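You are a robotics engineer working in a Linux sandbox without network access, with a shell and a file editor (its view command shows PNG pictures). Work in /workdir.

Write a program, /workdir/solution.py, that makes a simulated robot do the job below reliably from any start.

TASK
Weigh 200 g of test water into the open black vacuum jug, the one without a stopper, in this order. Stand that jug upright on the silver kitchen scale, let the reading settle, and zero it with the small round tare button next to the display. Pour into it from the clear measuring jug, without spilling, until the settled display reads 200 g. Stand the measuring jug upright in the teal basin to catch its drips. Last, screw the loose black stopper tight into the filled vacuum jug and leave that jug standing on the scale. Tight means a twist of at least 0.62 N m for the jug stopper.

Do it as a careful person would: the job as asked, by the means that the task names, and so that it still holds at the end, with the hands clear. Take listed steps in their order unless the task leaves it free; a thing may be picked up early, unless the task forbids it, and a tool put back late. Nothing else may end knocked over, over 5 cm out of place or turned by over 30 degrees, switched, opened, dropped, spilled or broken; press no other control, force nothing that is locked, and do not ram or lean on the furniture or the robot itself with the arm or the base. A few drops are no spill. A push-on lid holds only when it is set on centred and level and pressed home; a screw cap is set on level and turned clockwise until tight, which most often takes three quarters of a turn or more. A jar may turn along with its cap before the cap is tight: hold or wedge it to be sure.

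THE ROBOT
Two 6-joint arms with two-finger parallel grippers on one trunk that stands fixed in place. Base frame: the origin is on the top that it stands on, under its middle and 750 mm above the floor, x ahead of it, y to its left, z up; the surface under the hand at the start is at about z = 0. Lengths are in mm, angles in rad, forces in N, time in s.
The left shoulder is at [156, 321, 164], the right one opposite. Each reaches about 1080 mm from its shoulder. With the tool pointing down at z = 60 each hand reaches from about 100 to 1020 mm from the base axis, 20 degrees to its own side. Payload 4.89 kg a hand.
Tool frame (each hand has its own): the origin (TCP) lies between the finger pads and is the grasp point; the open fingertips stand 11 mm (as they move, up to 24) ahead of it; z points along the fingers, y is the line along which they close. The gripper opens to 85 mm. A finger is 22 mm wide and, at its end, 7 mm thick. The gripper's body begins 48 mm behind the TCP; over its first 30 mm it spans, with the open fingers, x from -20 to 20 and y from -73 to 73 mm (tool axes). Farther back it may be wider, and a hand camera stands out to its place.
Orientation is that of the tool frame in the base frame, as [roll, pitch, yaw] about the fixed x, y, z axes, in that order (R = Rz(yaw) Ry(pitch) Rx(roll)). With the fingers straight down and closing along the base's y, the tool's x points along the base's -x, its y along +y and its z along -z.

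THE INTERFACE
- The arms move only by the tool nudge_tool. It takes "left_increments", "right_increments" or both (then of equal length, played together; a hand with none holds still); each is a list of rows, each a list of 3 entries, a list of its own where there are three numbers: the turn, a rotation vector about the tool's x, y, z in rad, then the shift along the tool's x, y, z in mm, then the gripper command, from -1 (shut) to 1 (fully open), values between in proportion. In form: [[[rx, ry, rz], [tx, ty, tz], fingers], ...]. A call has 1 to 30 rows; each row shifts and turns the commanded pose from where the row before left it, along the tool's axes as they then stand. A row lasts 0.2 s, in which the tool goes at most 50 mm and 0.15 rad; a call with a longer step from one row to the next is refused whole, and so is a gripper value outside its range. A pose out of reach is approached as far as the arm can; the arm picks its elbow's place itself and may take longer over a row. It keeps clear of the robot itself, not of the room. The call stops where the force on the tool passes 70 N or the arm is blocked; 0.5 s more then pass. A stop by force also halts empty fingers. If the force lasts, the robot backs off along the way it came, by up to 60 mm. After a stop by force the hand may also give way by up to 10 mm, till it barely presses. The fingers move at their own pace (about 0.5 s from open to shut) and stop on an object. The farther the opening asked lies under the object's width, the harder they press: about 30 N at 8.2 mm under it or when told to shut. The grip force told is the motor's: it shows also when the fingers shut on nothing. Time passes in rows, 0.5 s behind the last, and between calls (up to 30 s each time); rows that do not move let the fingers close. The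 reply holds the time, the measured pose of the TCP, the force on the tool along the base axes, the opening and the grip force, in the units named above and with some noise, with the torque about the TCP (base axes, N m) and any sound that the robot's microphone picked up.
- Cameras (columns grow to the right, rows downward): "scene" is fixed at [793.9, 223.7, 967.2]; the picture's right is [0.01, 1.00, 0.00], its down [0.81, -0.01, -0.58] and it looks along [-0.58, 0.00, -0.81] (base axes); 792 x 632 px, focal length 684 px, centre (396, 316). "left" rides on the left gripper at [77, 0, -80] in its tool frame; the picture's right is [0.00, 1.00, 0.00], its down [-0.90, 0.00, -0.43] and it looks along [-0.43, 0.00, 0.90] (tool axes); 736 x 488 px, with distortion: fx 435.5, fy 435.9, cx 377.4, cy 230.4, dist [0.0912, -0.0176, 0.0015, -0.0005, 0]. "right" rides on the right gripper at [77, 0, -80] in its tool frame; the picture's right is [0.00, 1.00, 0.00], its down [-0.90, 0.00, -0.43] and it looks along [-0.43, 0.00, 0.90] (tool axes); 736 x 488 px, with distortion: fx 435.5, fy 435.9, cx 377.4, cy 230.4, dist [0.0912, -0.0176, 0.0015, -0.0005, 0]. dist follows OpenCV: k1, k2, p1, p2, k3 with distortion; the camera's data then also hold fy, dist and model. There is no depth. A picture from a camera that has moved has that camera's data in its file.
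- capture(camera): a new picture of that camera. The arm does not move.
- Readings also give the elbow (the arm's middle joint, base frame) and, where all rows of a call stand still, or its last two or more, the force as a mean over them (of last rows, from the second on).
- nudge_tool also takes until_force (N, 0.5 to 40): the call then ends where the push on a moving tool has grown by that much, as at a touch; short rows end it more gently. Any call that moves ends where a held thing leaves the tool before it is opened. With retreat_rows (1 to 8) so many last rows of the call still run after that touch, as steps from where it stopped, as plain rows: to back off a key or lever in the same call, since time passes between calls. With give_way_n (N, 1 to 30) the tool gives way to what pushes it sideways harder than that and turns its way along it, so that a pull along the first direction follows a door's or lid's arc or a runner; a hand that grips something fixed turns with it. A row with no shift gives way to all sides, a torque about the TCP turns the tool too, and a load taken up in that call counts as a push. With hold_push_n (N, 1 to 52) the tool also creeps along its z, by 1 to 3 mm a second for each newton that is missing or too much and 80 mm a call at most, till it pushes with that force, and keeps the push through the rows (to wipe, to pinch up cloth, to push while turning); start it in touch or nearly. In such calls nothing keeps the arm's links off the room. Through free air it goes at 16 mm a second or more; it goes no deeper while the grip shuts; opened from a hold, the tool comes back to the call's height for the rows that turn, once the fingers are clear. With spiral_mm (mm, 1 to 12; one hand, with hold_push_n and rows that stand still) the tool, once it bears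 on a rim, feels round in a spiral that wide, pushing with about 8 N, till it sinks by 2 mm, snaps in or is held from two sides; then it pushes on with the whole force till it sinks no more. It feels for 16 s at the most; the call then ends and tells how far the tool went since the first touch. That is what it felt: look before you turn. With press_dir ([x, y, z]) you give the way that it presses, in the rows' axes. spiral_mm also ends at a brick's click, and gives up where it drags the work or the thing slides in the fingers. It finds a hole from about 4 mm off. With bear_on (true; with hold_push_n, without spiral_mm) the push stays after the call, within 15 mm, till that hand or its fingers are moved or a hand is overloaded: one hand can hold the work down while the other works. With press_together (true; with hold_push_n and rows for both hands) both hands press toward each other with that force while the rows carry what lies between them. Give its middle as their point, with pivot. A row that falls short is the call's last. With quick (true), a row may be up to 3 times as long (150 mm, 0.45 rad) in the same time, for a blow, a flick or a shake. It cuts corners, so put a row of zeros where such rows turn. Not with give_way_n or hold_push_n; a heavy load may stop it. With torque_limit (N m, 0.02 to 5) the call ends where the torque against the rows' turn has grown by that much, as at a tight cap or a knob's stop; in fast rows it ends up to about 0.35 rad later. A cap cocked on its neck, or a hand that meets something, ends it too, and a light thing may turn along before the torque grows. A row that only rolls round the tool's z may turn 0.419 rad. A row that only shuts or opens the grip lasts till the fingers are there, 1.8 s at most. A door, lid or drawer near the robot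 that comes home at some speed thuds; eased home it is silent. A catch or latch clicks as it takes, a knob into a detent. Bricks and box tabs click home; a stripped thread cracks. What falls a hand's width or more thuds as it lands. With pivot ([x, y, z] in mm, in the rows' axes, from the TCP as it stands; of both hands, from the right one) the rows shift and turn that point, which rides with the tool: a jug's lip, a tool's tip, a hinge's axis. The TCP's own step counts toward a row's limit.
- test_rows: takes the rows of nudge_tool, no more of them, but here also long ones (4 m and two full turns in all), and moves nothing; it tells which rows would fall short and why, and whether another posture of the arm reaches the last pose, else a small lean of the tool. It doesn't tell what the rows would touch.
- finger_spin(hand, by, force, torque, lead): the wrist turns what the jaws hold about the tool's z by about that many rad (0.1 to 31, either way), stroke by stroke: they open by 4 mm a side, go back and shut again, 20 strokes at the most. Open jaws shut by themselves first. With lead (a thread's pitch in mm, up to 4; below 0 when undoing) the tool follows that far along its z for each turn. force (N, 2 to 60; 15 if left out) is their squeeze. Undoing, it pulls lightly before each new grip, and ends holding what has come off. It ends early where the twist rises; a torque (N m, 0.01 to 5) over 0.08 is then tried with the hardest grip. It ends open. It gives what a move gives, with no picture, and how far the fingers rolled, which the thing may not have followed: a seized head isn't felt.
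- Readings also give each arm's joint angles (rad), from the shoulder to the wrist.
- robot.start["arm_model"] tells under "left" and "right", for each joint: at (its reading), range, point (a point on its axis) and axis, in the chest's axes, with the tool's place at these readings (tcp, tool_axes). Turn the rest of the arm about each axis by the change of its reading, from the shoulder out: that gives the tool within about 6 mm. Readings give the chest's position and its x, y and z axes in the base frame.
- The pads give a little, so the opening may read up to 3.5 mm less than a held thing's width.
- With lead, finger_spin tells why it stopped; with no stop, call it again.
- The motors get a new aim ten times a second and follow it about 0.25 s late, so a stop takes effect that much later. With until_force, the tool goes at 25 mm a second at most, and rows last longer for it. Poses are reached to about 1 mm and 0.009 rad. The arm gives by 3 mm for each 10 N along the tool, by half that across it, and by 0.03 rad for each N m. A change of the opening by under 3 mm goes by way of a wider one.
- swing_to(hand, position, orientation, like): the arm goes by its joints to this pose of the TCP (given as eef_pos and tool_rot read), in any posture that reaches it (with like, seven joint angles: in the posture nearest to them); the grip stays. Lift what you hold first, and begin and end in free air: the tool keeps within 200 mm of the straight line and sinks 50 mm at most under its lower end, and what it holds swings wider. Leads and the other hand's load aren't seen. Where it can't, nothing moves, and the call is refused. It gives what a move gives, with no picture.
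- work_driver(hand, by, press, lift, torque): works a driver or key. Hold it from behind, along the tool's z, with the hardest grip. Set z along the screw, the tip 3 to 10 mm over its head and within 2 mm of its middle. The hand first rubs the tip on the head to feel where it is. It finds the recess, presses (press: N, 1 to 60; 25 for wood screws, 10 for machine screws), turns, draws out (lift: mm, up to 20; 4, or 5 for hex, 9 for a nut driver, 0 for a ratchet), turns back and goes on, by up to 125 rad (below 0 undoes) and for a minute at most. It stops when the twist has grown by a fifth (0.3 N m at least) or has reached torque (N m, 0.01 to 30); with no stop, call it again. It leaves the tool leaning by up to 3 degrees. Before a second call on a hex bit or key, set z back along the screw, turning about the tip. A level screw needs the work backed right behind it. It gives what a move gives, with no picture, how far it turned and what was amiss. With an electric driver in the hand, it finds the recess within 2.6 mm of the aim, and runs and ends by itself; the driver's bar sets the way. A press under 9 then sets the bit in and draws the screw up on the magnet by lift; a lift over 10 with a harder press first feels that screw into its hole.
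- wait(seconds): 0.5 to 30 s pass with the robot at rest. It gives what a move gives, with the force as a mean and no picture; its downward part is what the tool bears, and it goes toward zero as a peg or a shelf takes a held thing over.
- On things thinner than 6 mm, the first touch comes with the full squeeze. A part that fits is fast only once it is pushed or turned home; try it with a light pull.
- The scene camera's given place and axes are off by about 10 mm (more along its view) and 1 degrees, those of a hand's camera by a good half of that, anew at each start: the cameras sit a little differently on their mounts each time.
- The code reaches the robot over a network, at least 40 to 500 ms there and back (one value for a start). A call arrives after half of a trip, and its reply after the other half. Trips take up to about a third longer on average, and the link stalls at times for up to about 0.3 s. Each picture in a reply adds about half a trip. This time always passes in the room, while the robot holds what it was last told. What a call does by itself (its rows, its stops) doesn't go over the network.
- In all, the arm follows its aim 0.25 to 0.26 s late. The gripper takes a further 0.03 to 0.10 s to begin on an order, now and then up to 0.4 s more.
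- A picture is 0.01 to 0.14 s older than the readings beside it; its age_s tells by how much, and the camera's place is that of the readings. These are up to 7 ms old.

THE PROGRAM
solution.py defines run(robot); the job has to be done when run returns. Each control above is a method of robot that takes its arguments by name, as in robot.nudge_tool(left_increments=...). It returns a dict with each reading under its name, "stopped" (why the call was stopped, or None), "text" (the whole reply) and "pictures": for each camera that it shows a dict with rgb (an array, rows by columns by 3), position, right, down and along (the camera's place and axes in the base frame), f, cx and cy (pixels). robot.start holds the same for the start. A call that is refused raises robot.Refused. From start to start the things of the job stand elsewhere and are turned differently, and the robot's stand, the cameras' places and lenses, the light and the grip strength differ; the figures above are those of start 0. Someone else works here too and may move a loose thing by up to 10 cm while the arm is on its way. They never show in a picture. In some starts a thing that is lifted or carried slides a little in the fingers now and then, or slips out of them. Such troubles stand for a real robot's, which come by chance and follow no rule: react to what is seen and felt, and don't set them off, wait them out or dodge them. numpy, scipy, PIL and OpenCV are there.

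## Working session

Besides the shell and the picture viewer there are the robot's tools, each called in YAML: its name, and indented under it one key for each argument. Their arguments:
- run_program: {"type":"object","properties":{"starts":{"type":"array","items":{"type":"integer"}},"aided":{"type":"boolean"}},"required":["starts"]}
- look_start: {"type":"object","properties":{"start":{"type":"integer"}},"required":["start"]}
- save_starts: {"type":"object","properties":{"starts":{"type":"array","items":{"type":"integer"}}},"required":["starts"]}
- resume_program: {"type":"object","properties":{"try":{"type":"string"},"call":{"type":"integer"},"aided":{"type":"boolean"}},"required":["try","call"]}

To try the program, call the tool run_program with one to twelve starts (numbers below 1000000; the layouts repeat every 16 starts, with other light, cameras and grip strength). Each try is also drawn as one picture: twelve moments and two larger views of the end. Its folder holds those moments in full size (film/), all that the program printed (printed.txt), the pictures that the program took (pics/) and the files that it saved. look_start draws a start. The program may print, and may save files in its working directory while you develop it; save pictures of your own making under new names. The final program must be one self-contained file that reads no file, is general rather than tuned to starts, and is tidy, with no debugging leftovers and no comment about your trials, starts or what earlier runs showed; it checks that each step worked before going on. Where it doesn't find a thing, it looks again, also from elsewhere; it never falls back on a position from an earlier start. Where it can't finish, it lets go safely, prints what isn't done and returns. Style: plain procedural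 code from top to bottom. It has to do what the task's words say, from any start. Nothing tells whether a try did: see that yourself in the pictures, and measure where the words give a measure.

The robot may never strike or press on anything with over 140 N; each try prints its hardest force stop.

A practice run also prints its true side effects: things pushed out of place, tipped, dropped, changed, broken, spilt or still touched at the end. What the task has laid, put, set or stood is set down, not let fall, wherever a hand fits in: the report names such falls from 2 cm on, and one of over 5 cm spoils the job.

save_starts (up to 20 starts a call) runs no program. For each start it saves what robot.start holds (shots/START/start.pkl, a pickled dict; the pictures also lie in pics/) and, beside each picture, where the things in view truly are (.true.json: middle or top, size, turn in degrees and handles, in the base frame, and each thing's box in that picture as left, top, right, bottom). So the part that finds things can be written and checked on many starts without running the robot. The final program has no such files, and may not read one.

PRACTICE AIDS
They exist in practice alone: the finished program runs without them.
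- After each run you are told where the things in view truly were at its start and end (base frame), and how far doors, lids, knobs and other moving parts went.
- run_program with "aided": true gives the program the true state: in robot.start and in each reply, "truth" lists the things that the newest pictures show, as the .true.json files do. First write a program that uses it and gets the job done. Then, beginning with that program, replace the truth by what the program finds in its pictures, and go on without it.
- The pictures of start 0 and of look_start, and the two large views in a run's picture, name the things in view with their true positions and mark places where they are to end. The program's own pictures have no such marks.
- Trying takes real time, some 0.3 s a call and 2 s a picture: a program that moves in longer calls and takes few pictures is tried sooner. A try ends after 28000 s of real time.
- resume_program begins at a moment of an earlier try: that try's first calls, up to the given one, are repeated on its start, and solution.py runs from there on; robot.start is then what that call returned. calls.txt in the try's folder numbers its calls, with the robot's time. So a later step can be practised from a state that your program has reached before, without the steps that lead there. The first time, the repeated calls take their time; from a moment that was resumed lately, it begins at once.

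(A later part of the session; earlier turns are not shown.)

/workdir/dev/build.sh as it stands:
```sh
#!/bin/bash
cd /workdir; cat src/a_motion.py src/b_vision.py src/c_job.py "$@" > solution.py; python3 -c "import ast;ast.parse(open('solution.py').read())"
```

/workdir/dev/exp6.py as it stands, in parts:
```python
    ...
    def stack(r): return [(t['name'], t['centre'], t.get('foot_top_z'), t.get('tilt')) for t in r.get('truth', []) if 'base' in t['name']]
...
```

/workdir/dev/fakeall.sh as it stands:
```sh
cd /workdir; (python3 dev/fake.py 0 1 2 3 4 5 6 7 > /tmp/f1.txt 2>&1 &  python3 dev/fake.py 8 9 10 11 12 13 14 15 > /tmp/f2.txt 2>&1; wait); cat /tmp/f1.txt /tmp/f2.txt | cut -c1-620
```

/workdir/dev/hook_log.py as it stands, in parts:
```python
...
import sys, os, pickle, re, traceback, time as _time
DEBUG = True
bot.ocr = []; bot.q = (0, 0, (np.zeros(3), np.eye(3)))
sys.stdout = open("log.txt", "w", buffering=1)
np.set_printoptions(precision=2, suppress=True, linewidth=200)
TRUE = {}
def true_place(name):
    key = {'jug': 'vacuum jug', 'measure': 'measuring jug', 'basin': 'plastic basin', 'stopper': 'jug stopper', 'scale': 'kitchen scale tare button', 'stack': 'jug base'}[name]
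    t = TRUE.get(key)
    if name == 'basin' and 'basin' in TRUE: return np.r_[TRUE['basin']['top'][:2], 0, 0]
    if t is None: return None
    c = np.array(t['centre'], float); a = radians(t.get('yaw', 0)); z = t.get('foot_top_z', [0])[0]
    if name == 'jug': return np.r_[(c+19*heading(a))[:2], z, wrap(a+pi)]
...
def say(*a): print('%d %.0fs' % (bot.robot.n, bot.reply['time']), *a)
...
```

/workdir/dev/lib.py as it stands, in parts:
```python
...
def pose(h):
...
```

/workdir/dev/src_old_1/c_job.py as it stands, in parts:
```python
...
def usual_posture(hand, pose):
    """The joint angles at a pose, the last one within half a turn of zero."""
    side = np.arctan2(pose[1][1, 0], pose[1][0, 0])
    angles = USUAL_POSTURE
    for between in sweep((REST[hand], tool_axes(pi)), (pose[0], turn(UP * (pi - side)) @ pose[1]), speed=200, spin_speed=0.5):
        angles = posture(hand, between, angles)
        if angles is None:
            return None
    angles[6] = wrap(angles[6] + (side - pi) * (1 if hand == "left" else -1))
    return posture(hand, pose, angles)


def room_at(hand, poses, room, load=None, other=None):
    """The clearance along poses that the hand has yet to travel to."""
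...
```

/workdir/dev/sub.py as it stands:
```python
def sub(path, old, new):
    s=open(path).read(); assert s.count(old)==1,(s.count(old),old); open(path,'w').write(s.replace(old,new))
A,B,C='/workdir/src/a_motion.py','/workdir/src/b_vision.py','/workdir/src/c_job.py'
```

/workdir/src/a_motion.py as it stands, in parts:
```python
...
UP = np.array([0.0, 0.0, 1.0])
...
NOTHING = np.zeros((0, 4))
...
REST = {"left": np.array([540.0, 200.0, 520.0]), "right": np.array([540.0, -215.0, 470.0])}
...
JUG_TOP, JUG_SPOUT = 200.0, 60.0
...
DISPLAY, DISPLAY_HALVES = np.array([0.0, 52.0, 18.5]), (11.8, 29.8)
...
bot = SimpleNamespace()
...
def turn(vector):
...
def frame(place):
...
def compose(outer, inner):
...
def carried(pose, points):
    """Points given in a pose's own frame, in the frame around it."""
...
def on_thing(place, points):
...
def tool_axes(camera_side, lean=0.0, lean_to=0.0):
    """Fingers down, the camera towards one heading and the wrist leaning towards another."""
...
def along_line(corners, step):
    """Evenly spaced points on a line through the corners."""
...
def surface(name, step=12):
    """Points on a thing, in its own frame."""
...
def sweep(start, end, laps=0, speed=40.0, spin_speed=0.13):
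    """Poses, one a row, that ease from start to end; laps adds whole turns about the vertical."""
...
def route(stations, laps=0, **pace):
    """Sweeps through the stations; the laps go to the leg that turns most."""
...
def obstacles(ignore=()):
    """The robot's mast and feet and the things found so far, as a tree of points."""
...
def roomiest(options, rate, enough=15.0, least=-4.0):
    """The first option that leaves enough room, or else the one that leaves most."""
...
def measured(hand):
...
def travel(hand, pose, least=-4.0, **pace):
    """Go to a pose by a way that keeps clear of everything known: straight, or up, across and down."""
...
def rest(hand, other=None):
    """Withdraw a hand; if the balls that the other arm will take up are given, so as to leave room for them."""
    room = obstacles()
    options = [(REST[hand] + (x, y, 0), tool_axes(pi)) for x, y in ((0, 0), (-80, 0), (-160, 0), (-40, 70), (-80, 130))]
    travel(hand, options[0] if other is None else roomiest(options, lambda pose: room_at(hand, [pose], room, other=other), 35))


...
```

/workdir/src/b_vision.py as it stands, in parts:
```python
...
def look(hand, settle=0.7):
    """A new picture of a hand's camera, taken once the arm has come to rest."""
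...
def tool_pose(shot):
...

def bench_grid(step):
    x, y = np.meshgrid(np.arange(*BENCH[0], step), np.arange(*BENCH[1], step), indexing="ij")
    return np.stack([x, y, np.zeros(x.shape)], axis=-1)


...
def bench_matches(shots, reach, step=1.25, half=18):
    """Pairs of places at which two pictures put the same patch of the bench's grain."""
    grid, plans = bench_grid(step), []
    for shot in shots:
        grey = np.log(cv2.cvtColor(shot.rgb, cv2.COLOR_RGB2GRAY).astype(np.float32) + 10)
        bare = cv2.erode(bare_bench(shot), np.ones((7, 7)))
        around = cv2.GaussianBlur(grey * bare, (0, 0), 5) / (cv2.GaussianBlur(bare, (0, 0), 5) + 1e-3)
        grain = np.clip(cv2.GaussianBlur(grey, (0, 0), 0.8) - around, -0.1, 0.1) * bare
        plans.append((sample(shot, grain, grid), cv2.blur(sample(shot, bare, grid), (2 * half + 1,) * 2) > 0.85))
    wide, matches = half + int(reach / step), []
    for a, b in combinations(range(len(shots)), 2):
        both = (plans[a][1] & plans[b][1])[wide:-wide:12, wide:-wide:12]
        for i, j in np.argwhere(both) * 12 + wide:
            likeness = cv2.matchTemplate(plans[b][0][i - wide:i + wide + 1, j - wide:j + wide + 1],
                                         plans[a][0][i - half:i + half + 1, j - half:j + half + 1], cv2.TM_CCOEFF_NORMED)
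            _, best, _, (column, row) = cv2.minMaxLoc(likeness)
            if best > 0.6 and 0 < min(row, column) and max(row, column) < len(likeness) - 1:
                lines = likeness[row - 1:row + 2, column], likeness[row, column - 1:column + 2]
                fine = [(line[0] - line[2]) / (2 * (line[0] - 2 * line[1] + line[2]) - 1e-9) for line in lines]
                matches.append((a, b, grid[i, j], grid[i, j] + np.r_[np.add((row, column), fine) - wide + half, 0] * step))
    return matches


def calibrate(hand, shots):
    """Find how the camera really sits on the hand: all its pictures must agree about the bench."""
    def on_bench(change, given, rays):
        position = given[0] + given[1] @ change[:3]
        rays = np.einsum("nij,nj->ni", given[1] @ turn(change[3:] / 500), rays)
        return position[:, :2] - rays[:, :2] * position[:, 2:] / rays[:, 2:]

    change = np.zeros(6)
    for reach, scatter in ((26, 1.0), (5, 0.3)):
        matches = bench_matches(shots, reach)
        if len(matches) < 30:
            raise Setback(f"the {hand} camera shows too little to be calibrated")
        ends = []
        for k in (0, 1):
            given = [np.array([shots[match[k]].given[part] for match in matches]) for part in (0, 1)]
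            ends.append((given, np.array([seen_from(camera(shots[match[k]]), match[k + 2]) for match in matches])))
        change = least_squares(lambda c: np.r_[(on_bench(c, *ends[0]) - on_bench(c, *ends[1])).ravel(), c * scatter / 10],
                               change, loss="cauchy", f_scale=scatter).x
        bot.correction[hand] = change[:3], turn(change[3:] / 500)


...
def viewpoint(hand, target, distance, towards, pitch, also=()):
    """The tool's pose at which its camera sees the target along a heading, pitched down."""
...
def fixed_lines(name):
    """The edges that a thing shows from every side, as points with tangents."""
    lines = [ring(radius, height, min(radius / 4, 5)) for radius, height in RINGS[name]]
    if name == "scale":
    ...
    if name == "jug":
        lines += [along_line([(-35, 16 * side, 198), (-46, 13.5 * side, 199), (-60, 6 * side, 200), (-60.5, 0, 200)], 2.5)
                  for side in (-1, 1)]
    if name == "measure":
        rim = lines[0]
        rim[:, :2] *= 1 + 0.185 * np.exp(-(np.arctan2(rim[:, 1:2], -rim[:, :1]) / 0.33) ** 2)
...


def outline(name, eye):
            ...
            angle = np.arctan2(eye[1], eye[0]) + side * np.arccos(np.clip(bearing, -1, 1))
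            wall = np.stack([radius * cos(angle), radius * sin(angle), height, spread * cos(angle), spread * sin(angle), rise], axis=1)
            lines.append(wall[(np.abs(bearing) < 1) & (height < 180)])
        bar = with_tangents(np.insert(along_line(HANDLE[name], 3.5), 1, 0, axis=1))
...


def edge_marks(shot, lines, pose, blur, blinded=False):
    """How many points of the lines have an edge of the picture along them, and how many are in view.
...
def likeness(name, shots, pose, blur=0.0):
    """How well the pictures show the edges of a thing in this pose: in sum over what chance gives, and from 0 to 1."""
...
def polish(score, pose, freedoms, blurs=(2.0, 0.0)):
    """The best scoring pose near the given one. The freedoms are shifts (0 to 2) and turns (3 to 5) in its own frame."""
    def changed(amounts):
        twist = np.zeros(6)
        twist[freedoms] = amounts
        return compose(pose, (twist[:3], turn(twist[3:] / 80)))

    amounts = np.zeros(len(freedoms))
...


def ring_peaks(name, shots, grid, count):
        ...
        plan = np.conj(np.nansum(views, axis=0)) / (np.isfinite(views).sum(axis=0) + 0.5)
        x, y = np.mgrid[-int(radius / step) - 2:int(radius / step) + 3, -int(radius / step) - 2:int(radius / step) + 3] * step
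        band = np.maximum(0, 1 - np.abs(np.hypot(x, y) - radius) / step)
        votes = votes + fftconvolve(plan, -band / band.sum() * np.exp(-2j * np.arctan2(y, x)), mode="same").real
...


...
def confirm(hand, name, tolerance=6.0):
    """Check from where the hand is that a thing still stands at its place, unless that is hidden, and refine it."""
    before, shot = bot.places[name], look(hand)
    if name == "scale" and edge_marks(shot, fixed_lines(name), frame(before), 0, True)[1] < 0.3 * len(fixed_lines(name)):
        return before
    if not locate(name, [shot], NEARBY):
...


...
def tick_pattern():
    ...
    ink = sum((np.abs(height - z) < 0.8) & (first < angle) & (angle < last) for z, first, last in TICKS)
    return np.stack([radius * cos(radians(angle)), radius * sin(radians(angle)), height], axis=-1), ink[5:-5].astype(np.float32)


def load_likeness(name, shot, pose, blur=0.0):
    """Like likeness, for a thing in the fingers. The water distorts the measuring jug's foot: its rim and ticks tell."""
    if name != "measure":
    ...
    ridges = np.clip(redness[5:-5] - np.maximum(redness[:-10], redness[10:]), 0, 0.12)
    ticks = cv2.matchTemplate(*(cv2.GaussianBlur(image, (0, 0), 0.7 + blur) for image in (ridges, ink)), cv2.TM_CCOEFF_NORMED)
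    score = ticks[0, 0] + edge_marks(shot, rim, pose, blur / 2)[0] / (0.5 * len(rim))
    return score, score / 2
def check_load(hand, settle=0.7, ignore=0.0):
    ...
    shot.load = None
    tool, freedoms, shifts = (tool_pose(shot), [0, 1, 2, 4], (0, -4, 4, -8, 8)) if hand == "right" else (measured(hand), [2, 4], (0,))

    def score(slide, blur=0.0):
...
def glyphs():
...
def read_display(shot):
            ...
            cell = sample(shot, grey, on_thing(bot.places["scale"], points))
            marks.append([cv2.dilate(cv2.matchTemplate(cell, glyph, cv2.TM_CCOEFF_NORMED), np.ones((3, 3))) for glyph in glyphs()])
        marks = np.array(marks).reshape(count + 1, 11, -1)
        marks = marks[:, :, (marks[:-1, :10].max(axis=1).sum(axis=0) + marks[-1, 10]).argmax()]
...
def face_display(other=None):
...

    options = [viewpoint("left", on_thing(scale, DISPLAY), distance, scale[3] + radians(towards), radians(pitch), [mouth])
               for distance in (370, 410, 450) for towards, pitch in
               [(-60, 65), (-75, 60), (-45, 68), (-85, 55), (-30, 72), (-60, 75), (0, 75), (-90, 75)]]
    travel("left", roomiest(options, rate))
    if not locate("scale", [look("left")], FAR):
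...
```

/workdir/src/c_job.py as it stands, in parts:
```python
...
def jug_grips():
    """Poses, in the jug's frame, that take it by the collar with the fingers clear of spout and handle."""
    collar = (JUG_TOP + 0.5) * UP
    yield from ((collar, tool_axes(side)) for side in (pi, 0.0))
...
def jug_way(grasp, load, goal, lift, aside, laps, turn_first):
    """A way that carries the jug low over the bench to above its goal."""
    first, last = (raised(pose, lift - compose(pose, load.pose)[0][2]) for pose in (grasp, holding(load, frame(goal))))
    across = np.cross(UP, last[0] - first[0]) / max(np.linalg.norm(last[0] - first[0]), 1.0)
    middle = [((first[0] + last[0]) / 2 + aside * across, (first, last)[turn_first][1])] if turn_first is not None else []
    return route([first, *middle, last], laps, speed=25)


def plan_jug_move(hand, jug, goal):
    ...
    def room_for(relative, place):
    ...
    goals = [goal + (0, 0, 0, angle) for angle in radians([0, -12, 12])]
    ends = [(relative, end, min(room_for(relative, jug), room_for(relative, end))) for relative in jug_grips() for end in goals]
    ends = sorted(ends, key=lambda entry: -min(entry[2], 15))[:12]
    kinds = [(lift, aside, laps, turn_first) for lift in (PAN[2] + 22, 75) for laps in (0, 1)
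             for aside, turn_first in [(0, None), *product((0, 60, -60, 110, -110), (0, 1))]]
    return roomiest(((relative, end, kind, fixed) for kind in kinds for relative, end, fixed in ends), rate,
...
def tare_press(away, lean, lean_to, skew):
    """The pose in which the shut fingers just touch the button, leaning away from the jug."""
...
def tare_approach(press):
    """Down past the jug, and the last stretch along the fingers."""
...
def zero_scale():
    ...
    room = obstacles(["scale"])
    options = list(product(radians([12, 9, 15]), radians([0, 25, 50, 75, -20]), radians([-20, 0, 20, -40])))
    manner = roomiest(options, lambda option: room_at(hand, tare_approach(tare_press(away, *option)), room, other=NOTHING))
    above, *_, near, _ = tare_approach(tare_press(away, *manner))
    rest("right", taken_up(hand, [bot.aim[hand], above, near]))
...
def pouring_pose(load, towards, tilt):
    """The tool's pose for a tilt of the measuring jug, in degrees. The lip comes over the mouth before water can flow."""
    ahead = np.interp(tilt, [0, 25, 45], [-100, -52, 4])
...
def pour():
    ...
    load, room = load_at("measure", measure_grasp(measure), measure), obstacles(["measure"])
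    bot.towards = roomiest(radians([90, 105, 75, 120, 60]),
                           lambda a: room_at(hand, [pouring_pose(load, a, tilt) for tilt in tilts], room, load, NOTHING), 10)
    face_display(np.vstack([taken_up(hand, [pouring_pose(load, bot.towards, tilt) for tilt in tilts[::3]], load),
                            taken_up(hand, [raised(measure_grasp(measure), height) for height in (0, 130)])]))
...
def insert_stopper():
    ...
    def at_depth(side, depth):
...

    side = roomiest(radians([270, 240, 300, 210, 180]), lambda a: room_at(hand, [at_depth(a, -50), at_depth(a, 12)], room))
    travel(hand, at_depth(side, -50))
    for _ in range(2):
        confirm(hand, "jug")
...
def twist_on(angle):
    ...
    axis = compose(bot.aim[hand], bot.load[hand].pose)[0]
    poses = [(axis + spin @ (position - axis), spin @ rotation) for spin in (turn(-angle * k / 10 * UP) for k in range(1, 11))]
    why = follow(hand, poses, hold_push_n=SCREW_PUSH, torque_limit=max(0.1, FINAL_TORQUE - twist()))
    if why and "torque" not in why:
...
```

```bash
cd /workdir; cat > /tmp/e6.py <<'E'
exec(open('/workdir/dev/sub.py').read())
import re
sub(A,'''    for between in sweep((REST[hand], tool_axes(pi)), (pose[0], turn(UP * (pi - side)) @ pose[1]), speed=200, spin_speed=0.5):
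''','''    unturned = pose[0], turn(UP * (pi - side)) @ pose[1]
    for between in sweep((REST[hand], tool_axes(pi)), unturned, speed=200, spin_speed=0.5):
''')
sub(A,'''    room = obstacles()
    options = [(REST[hand] + (x, y, 0), tool_axes(pi)) for x, y in ((0, 0), (-80, 0), (-160, 0), (-40, 70), (-80, 130))]
    travel(hand, options[0] if other is None else roomiest(options, lambda pose: room_at(hand, [pose], room, other=other), 35))
''','''    room, goal = obstacles(), (REST[hand], tool_axes(pi))
    if other is not None:
        options = [(goal[0] + (x, y, 0), goal[1]) for x, y in ((0, 0), (-80, 0), (-160, 0), (-40, 70), (-80, 130))]
        goal = roomiest(options, lambda pose: room_at(hand, [pose], room, other=other), 35)
    travel(hand, goal)
''')
sub(B,'''            likeness = cv2.matchTemplate(plans[b][0][i - wide:i + wide + 1, j - wide:j + wide + 1],
                                         plans[a][0][i - half:i + half + 1, j - half:j + half + 1], cv2.TM_CCOEFF_NORMED)
            _, best, _, (column, row) = cv2.minMaxLoc(likeness)
            if best > 0.6 and 0 < min(row, column) and max(row, column) < len(likeness) - 1:
                lines = likeness[row - 1:row + 2, column], likeness[row, column - 1:column + 2]
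                fine = [(line[0] - line[2]) / (2 * (line[0] - 2 * line[1] + line[2]) - 1e-9) for line in lines]
                matches.append((a, b, grid[i, j], grid[i, j] + np.r_[np.add((row, column), fine) - wide + half, 0] * step))
''','''            scores = correlation(plans[b][0][i - wide:i + wide + 1, j - wide:j + wide + 1],
                                 plans[a][0][i - half:i + half + 1, j - half:j + half + 1])
            _, best, _, (column, row) = cv2.minMaxLoc(scores)
            if best > 0.6 and 0 < min(row, column) and max(row, column) < len(scores) - 1:
                lines = scores[row - 1:row + 2, column], scores[row, column - 1:column + 2]
                fine = [(line[0] - line[2]) / (2 * (line[0] - 2 * line[1] + line[2]) - 1e-9) for line in lines]
                shift = np.r_[np.add((row, column), fine) - wide + half, 0] * step
                matches.append((a, b, grid[i, j], grid[i, j] + shift))
''')
sub(B,'''def bench_grid(step):''','''def correlation(image, pattern):
    return cv2.matchTemplate(image, pattern, cv2.TM_CCOEFF_NORMED)


def bench_grid(step):''')
sub(B,'''    change = np.zeros(6)
    for reach, scatter in ((26, 1.0), (5, 0.3)):''','''    def misfit(change, ends, scatter):
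        return np.r_[(on_bench(change, *ends[0]) - on_bench(change, *ends[1])).ravel(), change * scatter / 10]

    change = np.zeros(6)
    for reach, scatter in ((26, 1.0), (5, 0.3)):''')
sub(B,'''        change = least_squares(lambda c: np.r_[(on_bench(c, *ends[0]) - on_bench(c, *ends[1])).ravel(), c * scatter / 10],
                               change, loss="cauchy", f_scale=scatter).x
''','''        change = least_squares(misfit, change, args=(ends, scatter), loss="cauchy", f_scale=scatter).x
''')
sub(B,'''        lines += [along_line([(-35, 16 * side, 198), (-46, 13.5 * side, 199), (-60, 6 * side, 200), (-60.5, 0, 200)], 2.5)
                  for side in (-1, 1)]
''','''        spout = along_line([(-35, 16, 198), (-46, 13.5, 199), (-60, 6, 200), (-60.5, 0, 200)], 2.5)
        lines += [spout * (1, side, 1) for side in (-1, 1)]
''')
sub(B,'''            wall = np.stack([radius * cos(angle), radius * sin(angle), height, spread * cos(angle), spread * sin(angle), rise], axis=1)
''','''            x, y = cos(angle), sin(angle)
            wall = np.stack([radius * x, radius * y, height, spread * x, spread * y, rise], axis=1)
''')
sub(B,'''    """The best scoring pose near the given one. The freedoms are shifts (0 to 2) and turns (3 to 5) in its own frame."""
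    def changed(amounts):
        twist = np.zeros(6)
        twist[freedoms] = amounts
        return compose(pose, (twist[:3], turn(twist[3:] / 80)))
''','''    """The best scoring pose near the given one. The freedoms are its own shifts (0 to 2) and turns (3 to 5)."""
    def changed(amounts):
        change = np.zeros(6)
        change[freedoms] = amounts
        return compose(pose, (change[:3], turn(change[3:] / 80)))
''')
sub(B,'''        x, y = np.mgrid[-int(radius / step) - 2:int(radius / step) + 3, -int(radius / step) - 2:int(radius / step) + 3] * step
''','''        half = int(radius / step) + 2
        x, y = np.mgrid[-half:half + 1, -half:half + 1] * step
''')
sub(B,'''    before, shot = bot.places[name], look(hand)
    if name == "scale" and edge_marks(shot, fixed_lines(name), frame(before), 0, True)[1] < 0.3 * len(fixed_lines(name)):
''','''    before, shot, lines = bot.places[name], look(hand), fixed_lines(name)
    if name == "scale" and edge_marks(shot, lines, frame(before), 0, True)[1] < 0.3 * len(lines):
''')
sub(B,'''    return np.stack([radius * cos(radians(angle)), radius * sin(radians(angle)), height], axis=-1), ink[5:-5].astype(np.float32)
''','''    wall = np.stack([radius * cos(radians(angle)), radius * sin(radians(angle)), height], axis=-1)
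    return wall, ink[5:-5].astype(np.float32)
''')
sub(B,'''    """Like likeness, for a thing in the fingers. The water distorts the measuring jug's foot: its rim and ticks tell."""''',
'''    """The likeness of a thing in the fingers. Water distorts the measuring jug's foot, so its rim and ticks tell."""''')
sub(B,'''    ticks = cv2.matchTemplate(*(cv2.GaussianBlur(image, (0, 0), 0.7 + blur) for image in (ridges, ink)), cv2.TM_CCOEFF_NORMED)
''','''    ticks = correlation(*(cv2.GaussianBlur(image, (0, 0), 0.7 + blur) for image in (ridges, ink)))
''')
sub(B,'''    tool, freedoms, shifts = (tool_pose(shot), [0, 1, 2, 4], (0, -4, 4, -8, 8)) if hand == "right" else (measured(hand), [2, 4], (0,))
''','''    if hand == "right":
        tool, freedoms, shifts = tool_pose(shot), [0, 1, 2, 4], (0, -4, 4, -8, 8)
    else:
        tool, freedoms, shifts = measured(hand), [2, 4], (0,)
''')
sub(B,'''            marks.append([cv2.dilate(cv2.matchTemplate(cell, glyph, cv2.TM_CCOEFF_NORMED), np.ones((3, 3))) for glyph in glyphs()])
''','''            marks.append([cv2.dilate(correlation(cell, glyph), np.ones((3, 3))) for glyph in glyphs()])
''')
sub(B,'''    options = [viewpoint("left", on_thing(scale, DISPLAY), distance, scale[3] + radians(towards), radians(pitch), [mouth])
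               for distance in (370, 410, 450) for towards, pitch in
               [(-60, 65), (-75, 60), (-45, 68), (-85, 55), (-30, 72), (-60, 75), (0, 75), (-90, 75)]]
''','''    views = radians([(-60, 65), (-75, 60), (-45, 68), (-85, 55), (-30, 72), (-60, 75), (0, 75), (-90, 75)])
    options = [viewpoint("left", on_thing(scale, DISPLAY), distance, scale[3] + towards, pitch, [mouth])
               for distance in (370, 410, 450) for towards, pitch in views]
''')
s=open(B).read(); s=re.sub(r'.*if DEBUG:.*\n','',s); open(B,'w').write(s)
sub(C,'''    middle = [((first[0] + last[0]) / 2 + aside * across, (first, last)[turn_first][1])] if turn_first is not None else []
    return route([first, *middle, last], laps, speed=25)
''','''    middle = (first[0] + last[0]) / 2 + aside * across, (last if turn_first else first)[1]
    return route([first, last] if turn_first is None else [first, middle, last], laps, speed=25)
''')
sub(C,'''    """A way that carries the jug low over the bench to above its goal."""''','''    """A way that carries the jug low over the bench to above its goal: straight, or by a point aside of that."""''')
sub(C,'''product((0, 60, -60, 110, -110), (0, 1))''','''product((0, 60, -60, 110, -110), (False, True))''')
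sub(C,'''    ends = [(relative, end, min(room_for(relative, jug), room_for(relative, end))) for relative in jug_grips() for end in goals]
''','''    ends = [(relative, end, min(room_for(relative, jug), room_for(relative, end)))
            for relative in jug_grips() for end in goals]
''')
sub(C,'''    options = list(product(radians([12, 9, 15]), radians([0, 25, 50, 75, -20]), radians([-20, 0, 20, -40])))
    manner = roomiest(options, lambda option: room_at(hand, tare_approach(tare_press(away, *option)), room, other=NOTHING))
''','''    manner = roomiest(product(radians([12, 9, 15]), radians([0, 25, 50, 75, -20]), radians([-20, 0, 20, -40])),
                      lambda option: room_at(hand, tare_approach(tare_press(away, *option)), room, other=NOTHING))
''')
sub(C,'''    """The tool's pose for a tilt of the measuring jug, in degrees. The lip comes over the mouth before water can flow."""''',
'''    """The tool's pose for a tilt of the measuring jug, in degrees. The lip is over the mouth before water can flow."""''')
sub(C,'''    bot.towards = roomiest(radians([90, 105, 75, 120, 60]),
                           lambda a: room_at(hand, [pouring_pose(load, a, tilt) for tilt in tilts], room, load, NOTHING), 10)
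''','''    bot.towards = roomiest(radians([90, 105, 75, 120, 60]), lambda a: room_at(
        hand, [pouring_pose(load, a, tilt) for tilt in tilts], room, load, NOTHING), 10)
''')
sub(C,'''    side = roomiest(radians([270, 240, 300, 210, 180]), lambda a: room_at(hand, [at_depth(a, -50), at_depth(a, 12)], room))
''','''    side = roomiest(radians([270, 240, 300, 210, 180]),
                    lambda a: room_at(hand, [at_depth(a, -50), at_depth(a, 12)], room))
''')
sub(C,'''    poses = [(axis + spin @ (position - axis), spin @ rotation) for spin in (turn(-angle * k / 10 * UP) for k in range(1, 11))]
''','''    spins = [turn(-angle * k / 10 * UP) for k in range(1, 11)]
    poses = [(axis + spin @ (position - axis), spin @ rotation) for spin in spins]
''')
sub(C,'collar = (JUG_TOP + 0.5) * UP','collar = JUG_TOP * UP')
s=open(C).read(); s=re.sub(r'\btip\(', 'tip_to(', s); open(C,'w').write(s)
E
python /tmp/e6.py && dev/build.sh && python dev/unused.py; awk 'length>120{print FILENAME":"FNR": "length": "$0}' src/*.py; grep -n "tip" src/c_job.py; grep -n "\btip\b" dev/fake.py dev/t_own.py
```

```text
unused globals ['run']
bot attrs ['Refused', 'aim', 'arms', 'brink', 'chest', 'corner', 'correction', 'load', 'mount', 'opening', 'places', 'reply', 'robot', 'screwed', 'start', 'tare_pressed', 'tilt', 'towards']
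205:    tip = on_thing(bot.places["scale"], BUTTON) - 5.5 * heading(away + lean_to)
206:    return backed_off((tip, tool_axes(away + skew, lean, away + lean_to)), fingertip(SHUT))
242:    """The pads on the handle's top bar and the fingertips against the wall, which keeps the jug from sagging."""
313:def tip_to(tilt, degrees_a_row=1.2, back_after=None):
351:        tip_to(bot.brink, 0.6)
366:            tip_to(bot.brink - 5)
369:            tip_to(bot.brink, back_after=0.4 * missing)
401:            tip_to(max(DRY_TILT, bot.brink - 5), 2.6)
406:                tip_to(min(bot.tilt, DRY_TILT), 2.0)
407:                tip_to(READY_TILT, 2.6)
```

```bash
cd /workdir; python - <<'E'
exec(open('/workdir/dev/sub.py').read())
H='/workdir/dev/hook_log.py'
sub(H,'''DEBUG = True
bot.ocr = []; bot.q = (0, 0, (np.zeros(3), np.eye(3)))
''','''bot.ocr = []; bot.q = (0, 0, (np.zeros(3), np.eye(3)))
class Peek(dict):
    def __getitem__(s, k):
        L = sys._getframe(1).f_locals
        if 'best' in L and 'slides' in L:
            bot.q = L['score'](L['best'])[1], 0, L['best']; p = carried(L['load'].pose, surface(k, 20)); bot.change = np.linalg.norm(carried(L['best'], p)-p, axis=1).max()
            if bot.q[0] < dict.__getitem__(s, k): say('LOW hold', k, bot.q[0])
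        return dict.__getitem__(s, k)
GOOD_HOLD = Peek(GOOD_HOLD)
''')
E
dev/build.sh; time bash dev/fakeall.sh
```

```text
== 0 9s zero_scale 41 21 | The display reads 204 g. | The job is done. | 259 458s end TIGHT {}
== 1 11s tt<find 12 -59 | tt<find 12 -92 | zero_scale 57 18 | The display reads 204 g. | rest<insert_stopper 5 23 | tt<find 14 -9 | tt<find 14 -17 | tt<find 14 11 | The job is done. | 263 453s end TIGHT {('stand_jug_on_scale', 'l', 'jug'): (9, 0)}
== 2 9s zero_scale 60 14 | The display reads 204 g. | The job is done. | 275 484s end TIGHT {('zero_scale', 'l', 'jug'): (10, 20), ('pour', 'r', 'stack'): (10, 0)}
== 3 11s tt<stand_jug_on_scale 8 12 | travel<rest<stand_jug_on_scale 8 11 | zero_scale 60 7 | The display reads 204 g. | The job is done. | 286 508s end TIGHT {('survey', 'l', 'jug'): (12, 0), ('stand_jug_on_scale', 'r', 'stack'): (6, 0), ('zero_scale', 'l', 'jug'): (7, 20), ('pour', 'r', 'stack'): (9, 0)}
== 4 8s zero_scale 41 16 | The display reads 204 g. | rest<insert_stopper 5 21 | The job is done. | 261 468s end TIGHT {('survey', 'l', 'jug'): (6, 0), ('zero_scale', 'l', 'jug'): (11, 20)}
== 5 9s tt<find 12 -38 | tt<find 12 -76 | zero_scale 59 18 | The display reads 204 g. | The job is done. | 263 483s end TIGHT {('stand_jug_on_scale', 'l', 'jug'): (9, 0)}
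== 6 8s zero_scale 60 14 | The display reads 204 g. | The job is done. | 261 470s end TIGHT {}
== 7 12s plan_jug_move<stand_jug_on_scale 61 20 | zero_scale 60 14 | The display reads 204 g. | The job is done. | 275 486s end TIGHT {('zero_scale', 'l', 'jug'): (11, 20)}
== 8 9s SWING [ 63. 796. 569.] | SWING [-83. 545. 662.] | SWING [ -9. 270. 683.] | SWING [243. 126. 633.] | SWING [540. 200. 520.] | zero_scale 60 10 | The display reads 204 g. | The job is done. | 291 505s end TIGHT {('zero_scale', 'l', 'jug'): (4, 20)}
== 9 10s zero_scale 41 21 | The display reads 204 g. | The job is done. | 261 468s end TIGHT {}
== 10 8s zero_scale 44 18 | The display reads 204 g. | The job is done. | 256 456s end TIGHT {}
== 11 11s tt<find 12 -13 | tt<find 12 -81 | travel<rest<stand_jug_on_scale 8 15 | zero_scale 60 7 | The display reads 204 g. | The job is done. | 284 507s end TIGHT {('stand_jug_on_scale', 'r', 'stack'): (7, 0), ('zero_scale', 'l', 'jug'): (7, 20), ('pour', 'r', 'stack'): (9, 0)}
== 12 12s zero_scale 57 18 | The display reads 204 g. | rest<insert_stopper 5 28 | tt<find 14 -3 | tt<find 14 -12 | tt<find 14 14 | The job is done. | 265 468s end TIGHT {}
== 13 10s tt<find 12 13 | zero_scale 60 12 | travel<pour 14 15 | The display reads 204 g. | The job is done. | 295 514s end TIGHT {('survey', 'r', 'stack'): (11, 0), ('zero_scale', 'l', 'jug'): (4, 20), ('pour', 'r', 'stack'): (8, 0)}
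== 14 10s tt<find 12 1 | zero_scale 60 12 | rest<zero_scale 5 12 | travel<zero_scale 14 12 | travel<face_display<zero_scale 14 14 | The display reads 204 g. | The job is done. | 276 493s end TIGHT {('zero_scale', 'l', 'jug'): (4, 20), ('pour', 'r', 'stack'): (9, 0)}
== 15 12s zero_scale 60 14 | The display reads 204 g. | rest<insert_stopper 5 17 | tt<find 14 2 | tt<find 14 -11 | tt<find 10 1 | tt<find 14 3 | tt<find 14 9 | travel<take_stopper<insert_stopper 14 13 | The job is done. | 267 477s end TIGHT {('insert_stopper', 'r', 'mast'): (10, 24)}
real	1m22.324s
user	2m31.126s
sys	0m0.536s
```

```bash
cd /workdir; dev/build.sh dev/hook_log.py
```

```text
(no output)
```

run_program:
  starts: [60,47,41,42,37,52]
  aided: false

```text
start 60: the program ran to its end; ended at 834 s after 534 calls; force stops 0; side effects: none; picture: runs/022_start60/film.png
truly, at the start (base frame, mm): vacuum jug middle [324.0, 527.0, 100.0], turned -28.0 degrees; kitchen scale pan top [184.0, 200.0, 18.0], turned -90.0 degrees; kitchen scale tare button middle [99.0, 148.0, 19.0], slid to -0.0 (shut 0.0, open 2.0); measuring jug middle [346.0, -65.0, 73.0], turned -90.0 degrees; basin top [386.0, 180.0, 4.0], turned -90.0 degrees; tester head middle [537.0, 730.0, 394.0], slid to 0.0 (shut 0.0, open 107.0); plastic basin middle [386.0, 180.0, 28.0], turned -90.0 degrees; jug base middle [166.0, -100.0, 90.0], turned 78.0 degrees; yellow test button middle [414.0, 920.0, 95.0], slid to -0.0 (shut 0.0, open 4.0); pressure screw middle [166.0, -100.0, 81.0], turned to -0.0 degrees (shut 0.0, open 180.0); ink pad middle [526.0, -30.0, 8.0], turned -90.0 degrees; batch card middle [526.0, 130.0, 0.0], turned -87.0 degrees; jug stopper middle [176.0, 40.0, 16.0], turned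 -90.0 degrees; jug base middle [166.0, -100.0, 66.0], turned -88.0 degrees
truly, at the end (base frame, mm): vacuum jug middle [198.0, 204.0, 118.0], turned -177.0 degrees; kitchen scale tare button middle [99.0, 148.0, 19.0], slid to -0.0 (shut 0.0, open 2.0); measuring jug middle [386.0, 175.0, 77.0], turned -91.0 degrees; basin top [386.0, 180.0, 4.0], turned -90.0 degrees; jug stopper middle [179.0, 203.0, 218.0], turned -36.0 degrees; red main switch middle [579.0, -252.0, 81.0], turned to 90.0 degrees (shut 0.0, open 90.0); green start button middle [579.0, -308.0, 75.0], slid to -0.0 (shut 0.0, open 4.0); red stop button middle [579.0, -352.0, 75.0], slid to -0.0 (shut 0.0, open 4.0); kitchen scale middle [166.0, 200.0, 9.0], turned -90.0 degrees; belt speed dial middle [579.0, -408.0, 81.0], turned to 0.0 degrees (shut 0.0, open 90.0)
truly, parts that move: kitchen scale tare button slides from 0 (shut) to 2 (open) mm: -0 at the start, -0 to 1.7 on the way, -0 at the end; tester head slides from 0 (shut) to 107 (open) mm: 0 at the start, 0 to 0 on the way, 0 at the end; yellow test button slides from 0 (shut) to 4 (open) mm: -0 at the start, -0 to -0 on the way, -0 at the end; pressure screw turns from 0 (shut) to 180 (open) degrees: -0 at the start, -0 to -0 on the way, -0 at the end; red main switch turns from 0 (shut) to 90 (open) degrees: 90 at the start, 90 to 90 on the way, 90 at the end; green start button slides from 0 (shut) to 4 (open) mm: -0 at the start, -0 to -0 on the way, -0 at the end; red stop button slides from 0 (shut) to 4 (open) mm: -0 at the start, -0 to -0 on the way, -0 at the end; spray bottle trigger turns from 0 (shut) to 20 (open) degrees: -0 at the start, -0 to -0 on the way, -0 at the end

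start 47: the program ran to its end; ended at 834 s after 571 calls; force stops 0; side effects: none; picture: runs/022_start47/film.png
truly, at the start (base frame, mm): vacuum jug middle [329.0, 533.0, 100.0], turned -74.0 degrees; kitchen scale pan top [163.0, 200.0, 18.0], turned -90.0 degrees; kitchen scale tare button middle [78.0, 148.0, 19.0], slid to -0.0 (shut 0.0, open 2.0); measuring jug middle [325.0, -65.0, 73.0], turned -90.0 degrees; basin top [383.0, 220.0, 4.0], turned 92.0 degrees; batch card middle [505.0, 130.0, 0.0], turned -87.0 degrees; ink pad middle [505.0, -30.0, 8.0], turned -90.0 degrees; tester head middle [537.0, 730.0, 394.0], slid to 0.0 (shut 0.0, open 107.0); plastic basin middle [383.0, 220.0, 28.0], turned 92.0 degrees; rubber stamp middle [505.0, -140.0, 39.0], turned -90.0 degrees
truly, at the end (base frame, mm): vacuum jug middle [185.0, 207.0, 118.0], turned 179.0 degrees; kitchen scale tare button middle [78.0, 148.0, 19.0], slid to -0.0 (shut 0.0, open 2.0); measuring jug middle [385.0, 215.0, 77.0], turned -89.0 degrees; basin top [383.0, 220.0, 4.0], turned 92.0 degrees; jug stopper middle [166.0, 207.0, 219.0], turned 66.0 degrees; spray bottle trigger middle [383.0, -475.0, 225.0], turned to -0.0 degrees (shut 0.0, open 20.0); red main switch middle [579.0, -252.0, 81.0], turned to 90.0 degrees (shut 0.0, open 90.0); green start button middle [579.0, -308.0, 75.0], slid to -0.0 (shut 0.0, open 4.0); red stop button middle [579.0, -352.0, 75.0], slid to -0.0 (shut 0.0, open 4.0); kitchen scale middle [145.0, 200.0, 9.0], turned -90.0 degrees; belt speed dial middle [579.0, -408.0, 81.0], turned to 0.0 degrees (shut 0.0, open 90.0)
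truly, parts that move: kitchen scale tare button slides from 0 (shut) to 2 (open) mm: -0 at the start, -0 to 1.6 on the way, -0 at the end; tester head slides from 0 (shut) to 107 (open) mm: 0 at the start, 0 to 0 on the way, 0 at the end; red main switch turns from 0 (shut) to 90 (open) degrees: 90 at the start, 90 to 90 on the way, 90 at the end; green start button slides from 0 (shut) to 4 (open) mm: -0 at the start, -0 to -0 on the way, -0 at the end; red stop button slides from 0 (shut) to 4 (open) mm: -0 at the start, -0 to -0 on the way, -0 at the end; belt speed dial turns from 0 (shut) to 90 (open) degrees: 0 at the start, 0 to 0 on the way, 0 at the end; pressure screw turns from 0 (shut) to 180 (open) degrees: -0 at the start, -0 to -0 on the way, -0 at the end; spray bottle trigger turns from 0 (shut) to 20 (open) degrees: -0 at the start, -0 to -0 on the way, -0 at the end

start 41: the program ran to its end; ended at 886 s after 563 calls; force stops 0; side effects: none; picture: runs/022_start41/film.png
truly, at the start (base frame, mm): vacuum jug middle [374.0, 373.0, 100.0], turned 161.0 degrees; kitchen scale pan top [258.0, 162.0, 18.0], turned -90.0 degrees; kitchen scale tare button middle [173.0, 110.0, 19.0], slid to -0.0 (shut 0.0, open 2.0); measuring jug middle [445.0, -150.0, 73.0], turned 83.0 degrees; basin top [460.0, 142.0, 4.0], turned -90.0 degrees; tester head middle [537.0, 580.0, 394.0], slid to 0.0 (shut 0.0, open 107.0); limit switch plunger middle [600.0, 526.0, 265.0], slid to -0.0 (shut 0.0, open 8.0); red main switch middle [579.0, -402.0, 81.0], turned to 90.0 degrees (shut 0.0, open 90.0); green start button middle [579.0, -458.0, 75.0], slid to -0.0 (shut 0.0, open 4.0); red stop button middle [579.0, -502.0, 75.0],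 slid to -0.0 (shut 0.0, open 4.0); rubber stamp middle [600.0, -178.0, 39.0], turned -90.0 degrees; yellow test button middle [414.0, 770.0, 95.0], slid to -0.0 (shut 0.0, open 4.0)
truly, at the end (base frame, mm): vacuum jug middle [286.0, 170.0, 118.0], turned 179.0 degrees; kitchen scale tare button middle [173.0, 110.0, 19.0], slid to -0.0 (shut 0.0, open 2.0); measuring jug middle [460.0, 138.0, 77.0], turned -90.0 degrees; jug stopper middle [267.0, 170.0, 219.0], turned -25.0 degrees; kitchen scale middle [240.0, 162.0, 9.0], turned -90.0 degrees; red main switch middle [579.0, -402.0, 81.0], turned to 90.0 degrees (shut 0.0, open 90.0)
truly, parts that move: kitchen scale tare button slides from 0 (shut) to 2 (open) mm: -0 at the start, -0 to 1.6 on the way, -0 at the end; tester head slides from 0 (shut) to 107 (open) mm: 0 at the start, 0 to 0 on the way, 0 at the end; limit switch plunger slides from 0 (shut) to 8 (open) mm: -0 at the start, -0 to -0 on the way, -0 at the end; red main switch turns from 0 (shut) to 90 (open) degrees: 90 at the start, 90 to 90 on the way, 90 at the end; green start button slides from 0 (shut) to 4 (open) mm: -0 at the start, -0 to -0 on the way, -0 at the end; red stop button slides from 0 (shut) to 4 (open) mm: -0 at the start, -0 to -0 on the way, -0 at the end; yellow test button slides from 0 (shut) to 4 (open) mm: -0 at the start, -0 to -0 on the way, -0 at the end; pressure screw turns from 0 (shut) to 180 (open) degrees: -0 at the start, -0 to -0 on the way, -0 at the end

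start 42: the program ran to its end; ended at 802 s after 446 calls; force stops 0; side effects: none; picture: runs/022_start42/film.png
truly, at the start (base frame, mm): vacuum jug middle [288.0, 434.0, 100.0], turned -90.0 degrees; kitchen scale pan top [258.0, 132.0, 18.0], turned -90.0 degrees; kitchen scale tare button middle [173.0, 80.0, 19.0], slid to -0.0 (shut 0.0, open 2.0); measuring jug middle [420.0, -133.0, 73.0], turned -90.0 degrees; basin top [457.0, 87.0, 4.0], turned -89.0 degrees; tester head middle [537.0, 580.0, 394.0], slid to 0.0 (shut 0.0, open 107.0); limit switch plunger middle [600.0, 525.0, 265.0], slid to -0.0 (shut 0.0, open 8.0); plastic basin middle [457.0, 87.0, 28.0], turned -89.0 degrees; batch card middle [600.0, 62.0, 0.0], turned -87.0 degrees; ink pad middle [600.0, -98.0, 8.0], turned -90.0 degrees
truly, at the end (base frame, mm): vacuum jug middle [281.0, 139.0, 118.0], turned 177.0 degrees; kitchen scale tare button middle [173.0, 80.0, 19.0], slid to -0.0 (shut 0.0, open 2.0); measuring jug middle [456.0, 83.0, 77.0], turned -90.0 degrees; basin top [457.0, 87.0, 4.0], turned -89.0 degrees; jug stopper middle [262.0, 140.0, 219.0], turned -25.0 degrees; kitchen scale middle [240.0, 132.0, 9.0], turned -90.0 degrees; red main switch middle [579.0, -402.0, 81.0], turned to 90.0 degrees (shut 0.0, open 90.0)
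truly, parts that move: kitchen scale tare button slides from 0 (shut) to 2 (open) mm: -0 at the start, -0 to 1.7 on the way, -0 at the end; tester head slides from 0 (shut) to 107 (open) mm: 0 at the start, 0 to 0 on the way, 0 at the end; limit switch plunger slides from 0 (shut) to 8 (open) mm: -0 at the start, -0 to -0 on the way, -0 at the end; pressure screw turns from 0 (shut) to 180 (open) degrees: -0 at the start, -0 to -0 on the way, -0 at the end; yellow test button slides from 0 (shut) to 4 (open) mm: -0 at the start, -0 to -0 on the way, -0 at the end; red main switch turns from 0 (shut) to 90 (open) degrees: 90 at the start, 90 to 90 on the way, 90 at the end

start 37: the program ran to its end; ended at 744 s after 392 calls; force stops 0; side effects: none; picture: runs/022_start37/film.png
truly, at the start (base frame, mm): vacuum jug middle [247.0, 326.0, 100.0], turned 39.0 degrees; kitchen scale pan top [258.0, 69.0, 18.0], turned -90.0 degrees; kitchen scale tare button middle [173.0, 17.0, 19.0], slid to -0.0 (shut 0.0, open 2.0); measuring jug middle [424.0, -180.0, 73.0], turned 111.0 degrees; basin top [460.0, 49.0, 4.0], turned -90.0 degrees; tester head middle [537.0, 530.0, 394.0], slid to 0.0 (shut 0.0, open 107.0); red main switch middle [579.0, -452.0, 81.0], turned to 90.0 degrees (shut 0.0, open 90.0); rubber stamp middle [600.0, -271.0, 39.0], turned -90.0 degrees; green start button middle [579.0, -508.0, 75.0], slid to -0.0 (shut 0.0, open 4.0); jug base middle [240.0, -231.0, 90.0], turned 78.0 degrees; pressure screw middle [240.0, -231.0, 81.0], turned to -0.0 degrees (shut 0.0, open 180.0); ink pad middle [600.0, -161.0, 8.0], turned -90.0 degrees
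truly, at the end (base frame, mm): vacuum jug middle [274.0, 172.0, 115.0], turned 140.0 degrees; kitchen scale pan top [258.0, 69.0, 18.0], turned -90.0 degrees; kitchen scale tare button middle [172.0, 17.0, 19.0], slid to -0.0 (shut 0.0, open 2.0); measuring jug middle [424.0, -180.0, 73.0], turned 111.0 degrees; basin top [460.0, 49.0, 4.0], turned -90.0 degrees; tester head middle [537.0, 530.0, 394.0], slid to 0.0 (shut 0.0, open 107.0)
truly, parts that move: kitchen scale tare button slides from 0 (shut) to 2 (open) mm: -0 at the start, -0 to -0 on the way, -0 at the end; tester head slides from 0 (shut) to 107 (open) mm: 0 at the start, 0 to 0 on the way, 0 at the end; red main switch turns from 0 (shut) to 90 (open) degrees: 90 at the start, 90 to 90 on the way, 90 at the end; green start button slides from 0 (shut) to 4 (open) mm: -0 at the start, -0 to -0 on the way, -0 at the end; pressure screw turns from 0 (shut) to 180 (open) degrees: -0 at the start, -0 to -0 on the way, -0 at the end

start 52: the program ran to its end; ended at 782 s after 486 calls; force stops 0; side effects: none; picture: runs/022_start52/film.png
truly, at the start (base frame, mm): vacuum jug middle [308.0, 449.0, 100.0], turned -20.0 degrees; kitchen scale pan top [201.0, 200.0, 18.0], turned -90.0 degrees; kitchen scale tare button middle [116.0, 148.0, 19.0], slid to -0.0 (shut 0.0, open 2.0); measuring jug middle [362.0, -134.0, 73.0], turned -105.0 degrees; basin top [403.0, 180.0, 4.0], turned -90.0 degrees; tester head middle [537.0, 730.0, 394.0], slid to 0.0 (shut 0.0, open 107.0); yellow test button middle [414.0, 920.0, 95.0], slid to -0.0 (shut 0.0, open 4.0); plastic basin middle [403.0, 180.0, 28.0], turned -90.0 degrees; jug base middle [183.0, -100.0, 90.0],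 turned 78.0 degrees; pressure screw middle [183.0, -100.0, 81.0], turned to -0.0 degrees (shut 0.0, open 180.0)
truly, at the end (base frame, mm): vacuum jug middle [223.0, 205.0, 118.0], turned 176.0 degrees; kitchen scale tare button middle [116.0, 148.0, 19.0], slid to -0.0 (shut 0.0, open 2.0); measuring jug middle [404.0, 175.0, 77.0], turned -90.0 degrees; jug stopper middle [204.0, 206.0, 219.0], turned -26.0 degrees; spray bottle trigger middle [383.0, -475.0, 225.0], turned to -0.0 degrees (shut 0.0, open 20.0); red main switch middle [579.0, -252.0, 81.0], turned to 90.0 degrees (shut 0.0, open 90.0); green start button middle [579.0, -308.0, 75.0], slid to -0.0 (shut 0.0, open 4.0); red stop button middle [579.0, -352.0, 75.0], slid to -0.0 (shut 0.0, open 4.0); kitchen scale middle [183.0, 200.0, 9.0], turned -90.0 degrees; belt speed dial middle [579.0, -408.0, 81.0], turned to 0.0 degrees (shut 0.0, open 90.0)
truly, parts that move: kitchen scale tare button slides from 0 (shut) to 2 (open) mm: -0 at the start, -0 to 1.8 on the way, -0 at the end; tester head slides from 0 (shut) to 107 (open) mm: 0 at the start, 0 to 0 on the way, 0 at the end; yellow test button slides from 0 (shut) to 4 (open) mm: -0 at the start, -0 to -0 on the way, -0 at the end; pressure screw turns from 0 (shut) to 180 (open) degrees: -0 at the start, -0 to -0 on the way, -0 at the end; spray bottle trigger turns from 0 (shut) to 20 (open) degrees: -0 at the start, -0 to -0 on the way, -0 at the end; red main switch turns from 0 (shut) to 90 (open) degrees: 90 at the start, 90 to 90 on the way, 90 at the end; green start button slides from 0 (shut) to 4 (open) mm: -0 at the start, -0 to -0 on the way, -0 at the end; red stop button slides from 0 (shut) to 4 (open) mm: -0 at the start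, -0 to -0 on the way, -0 at the end
```

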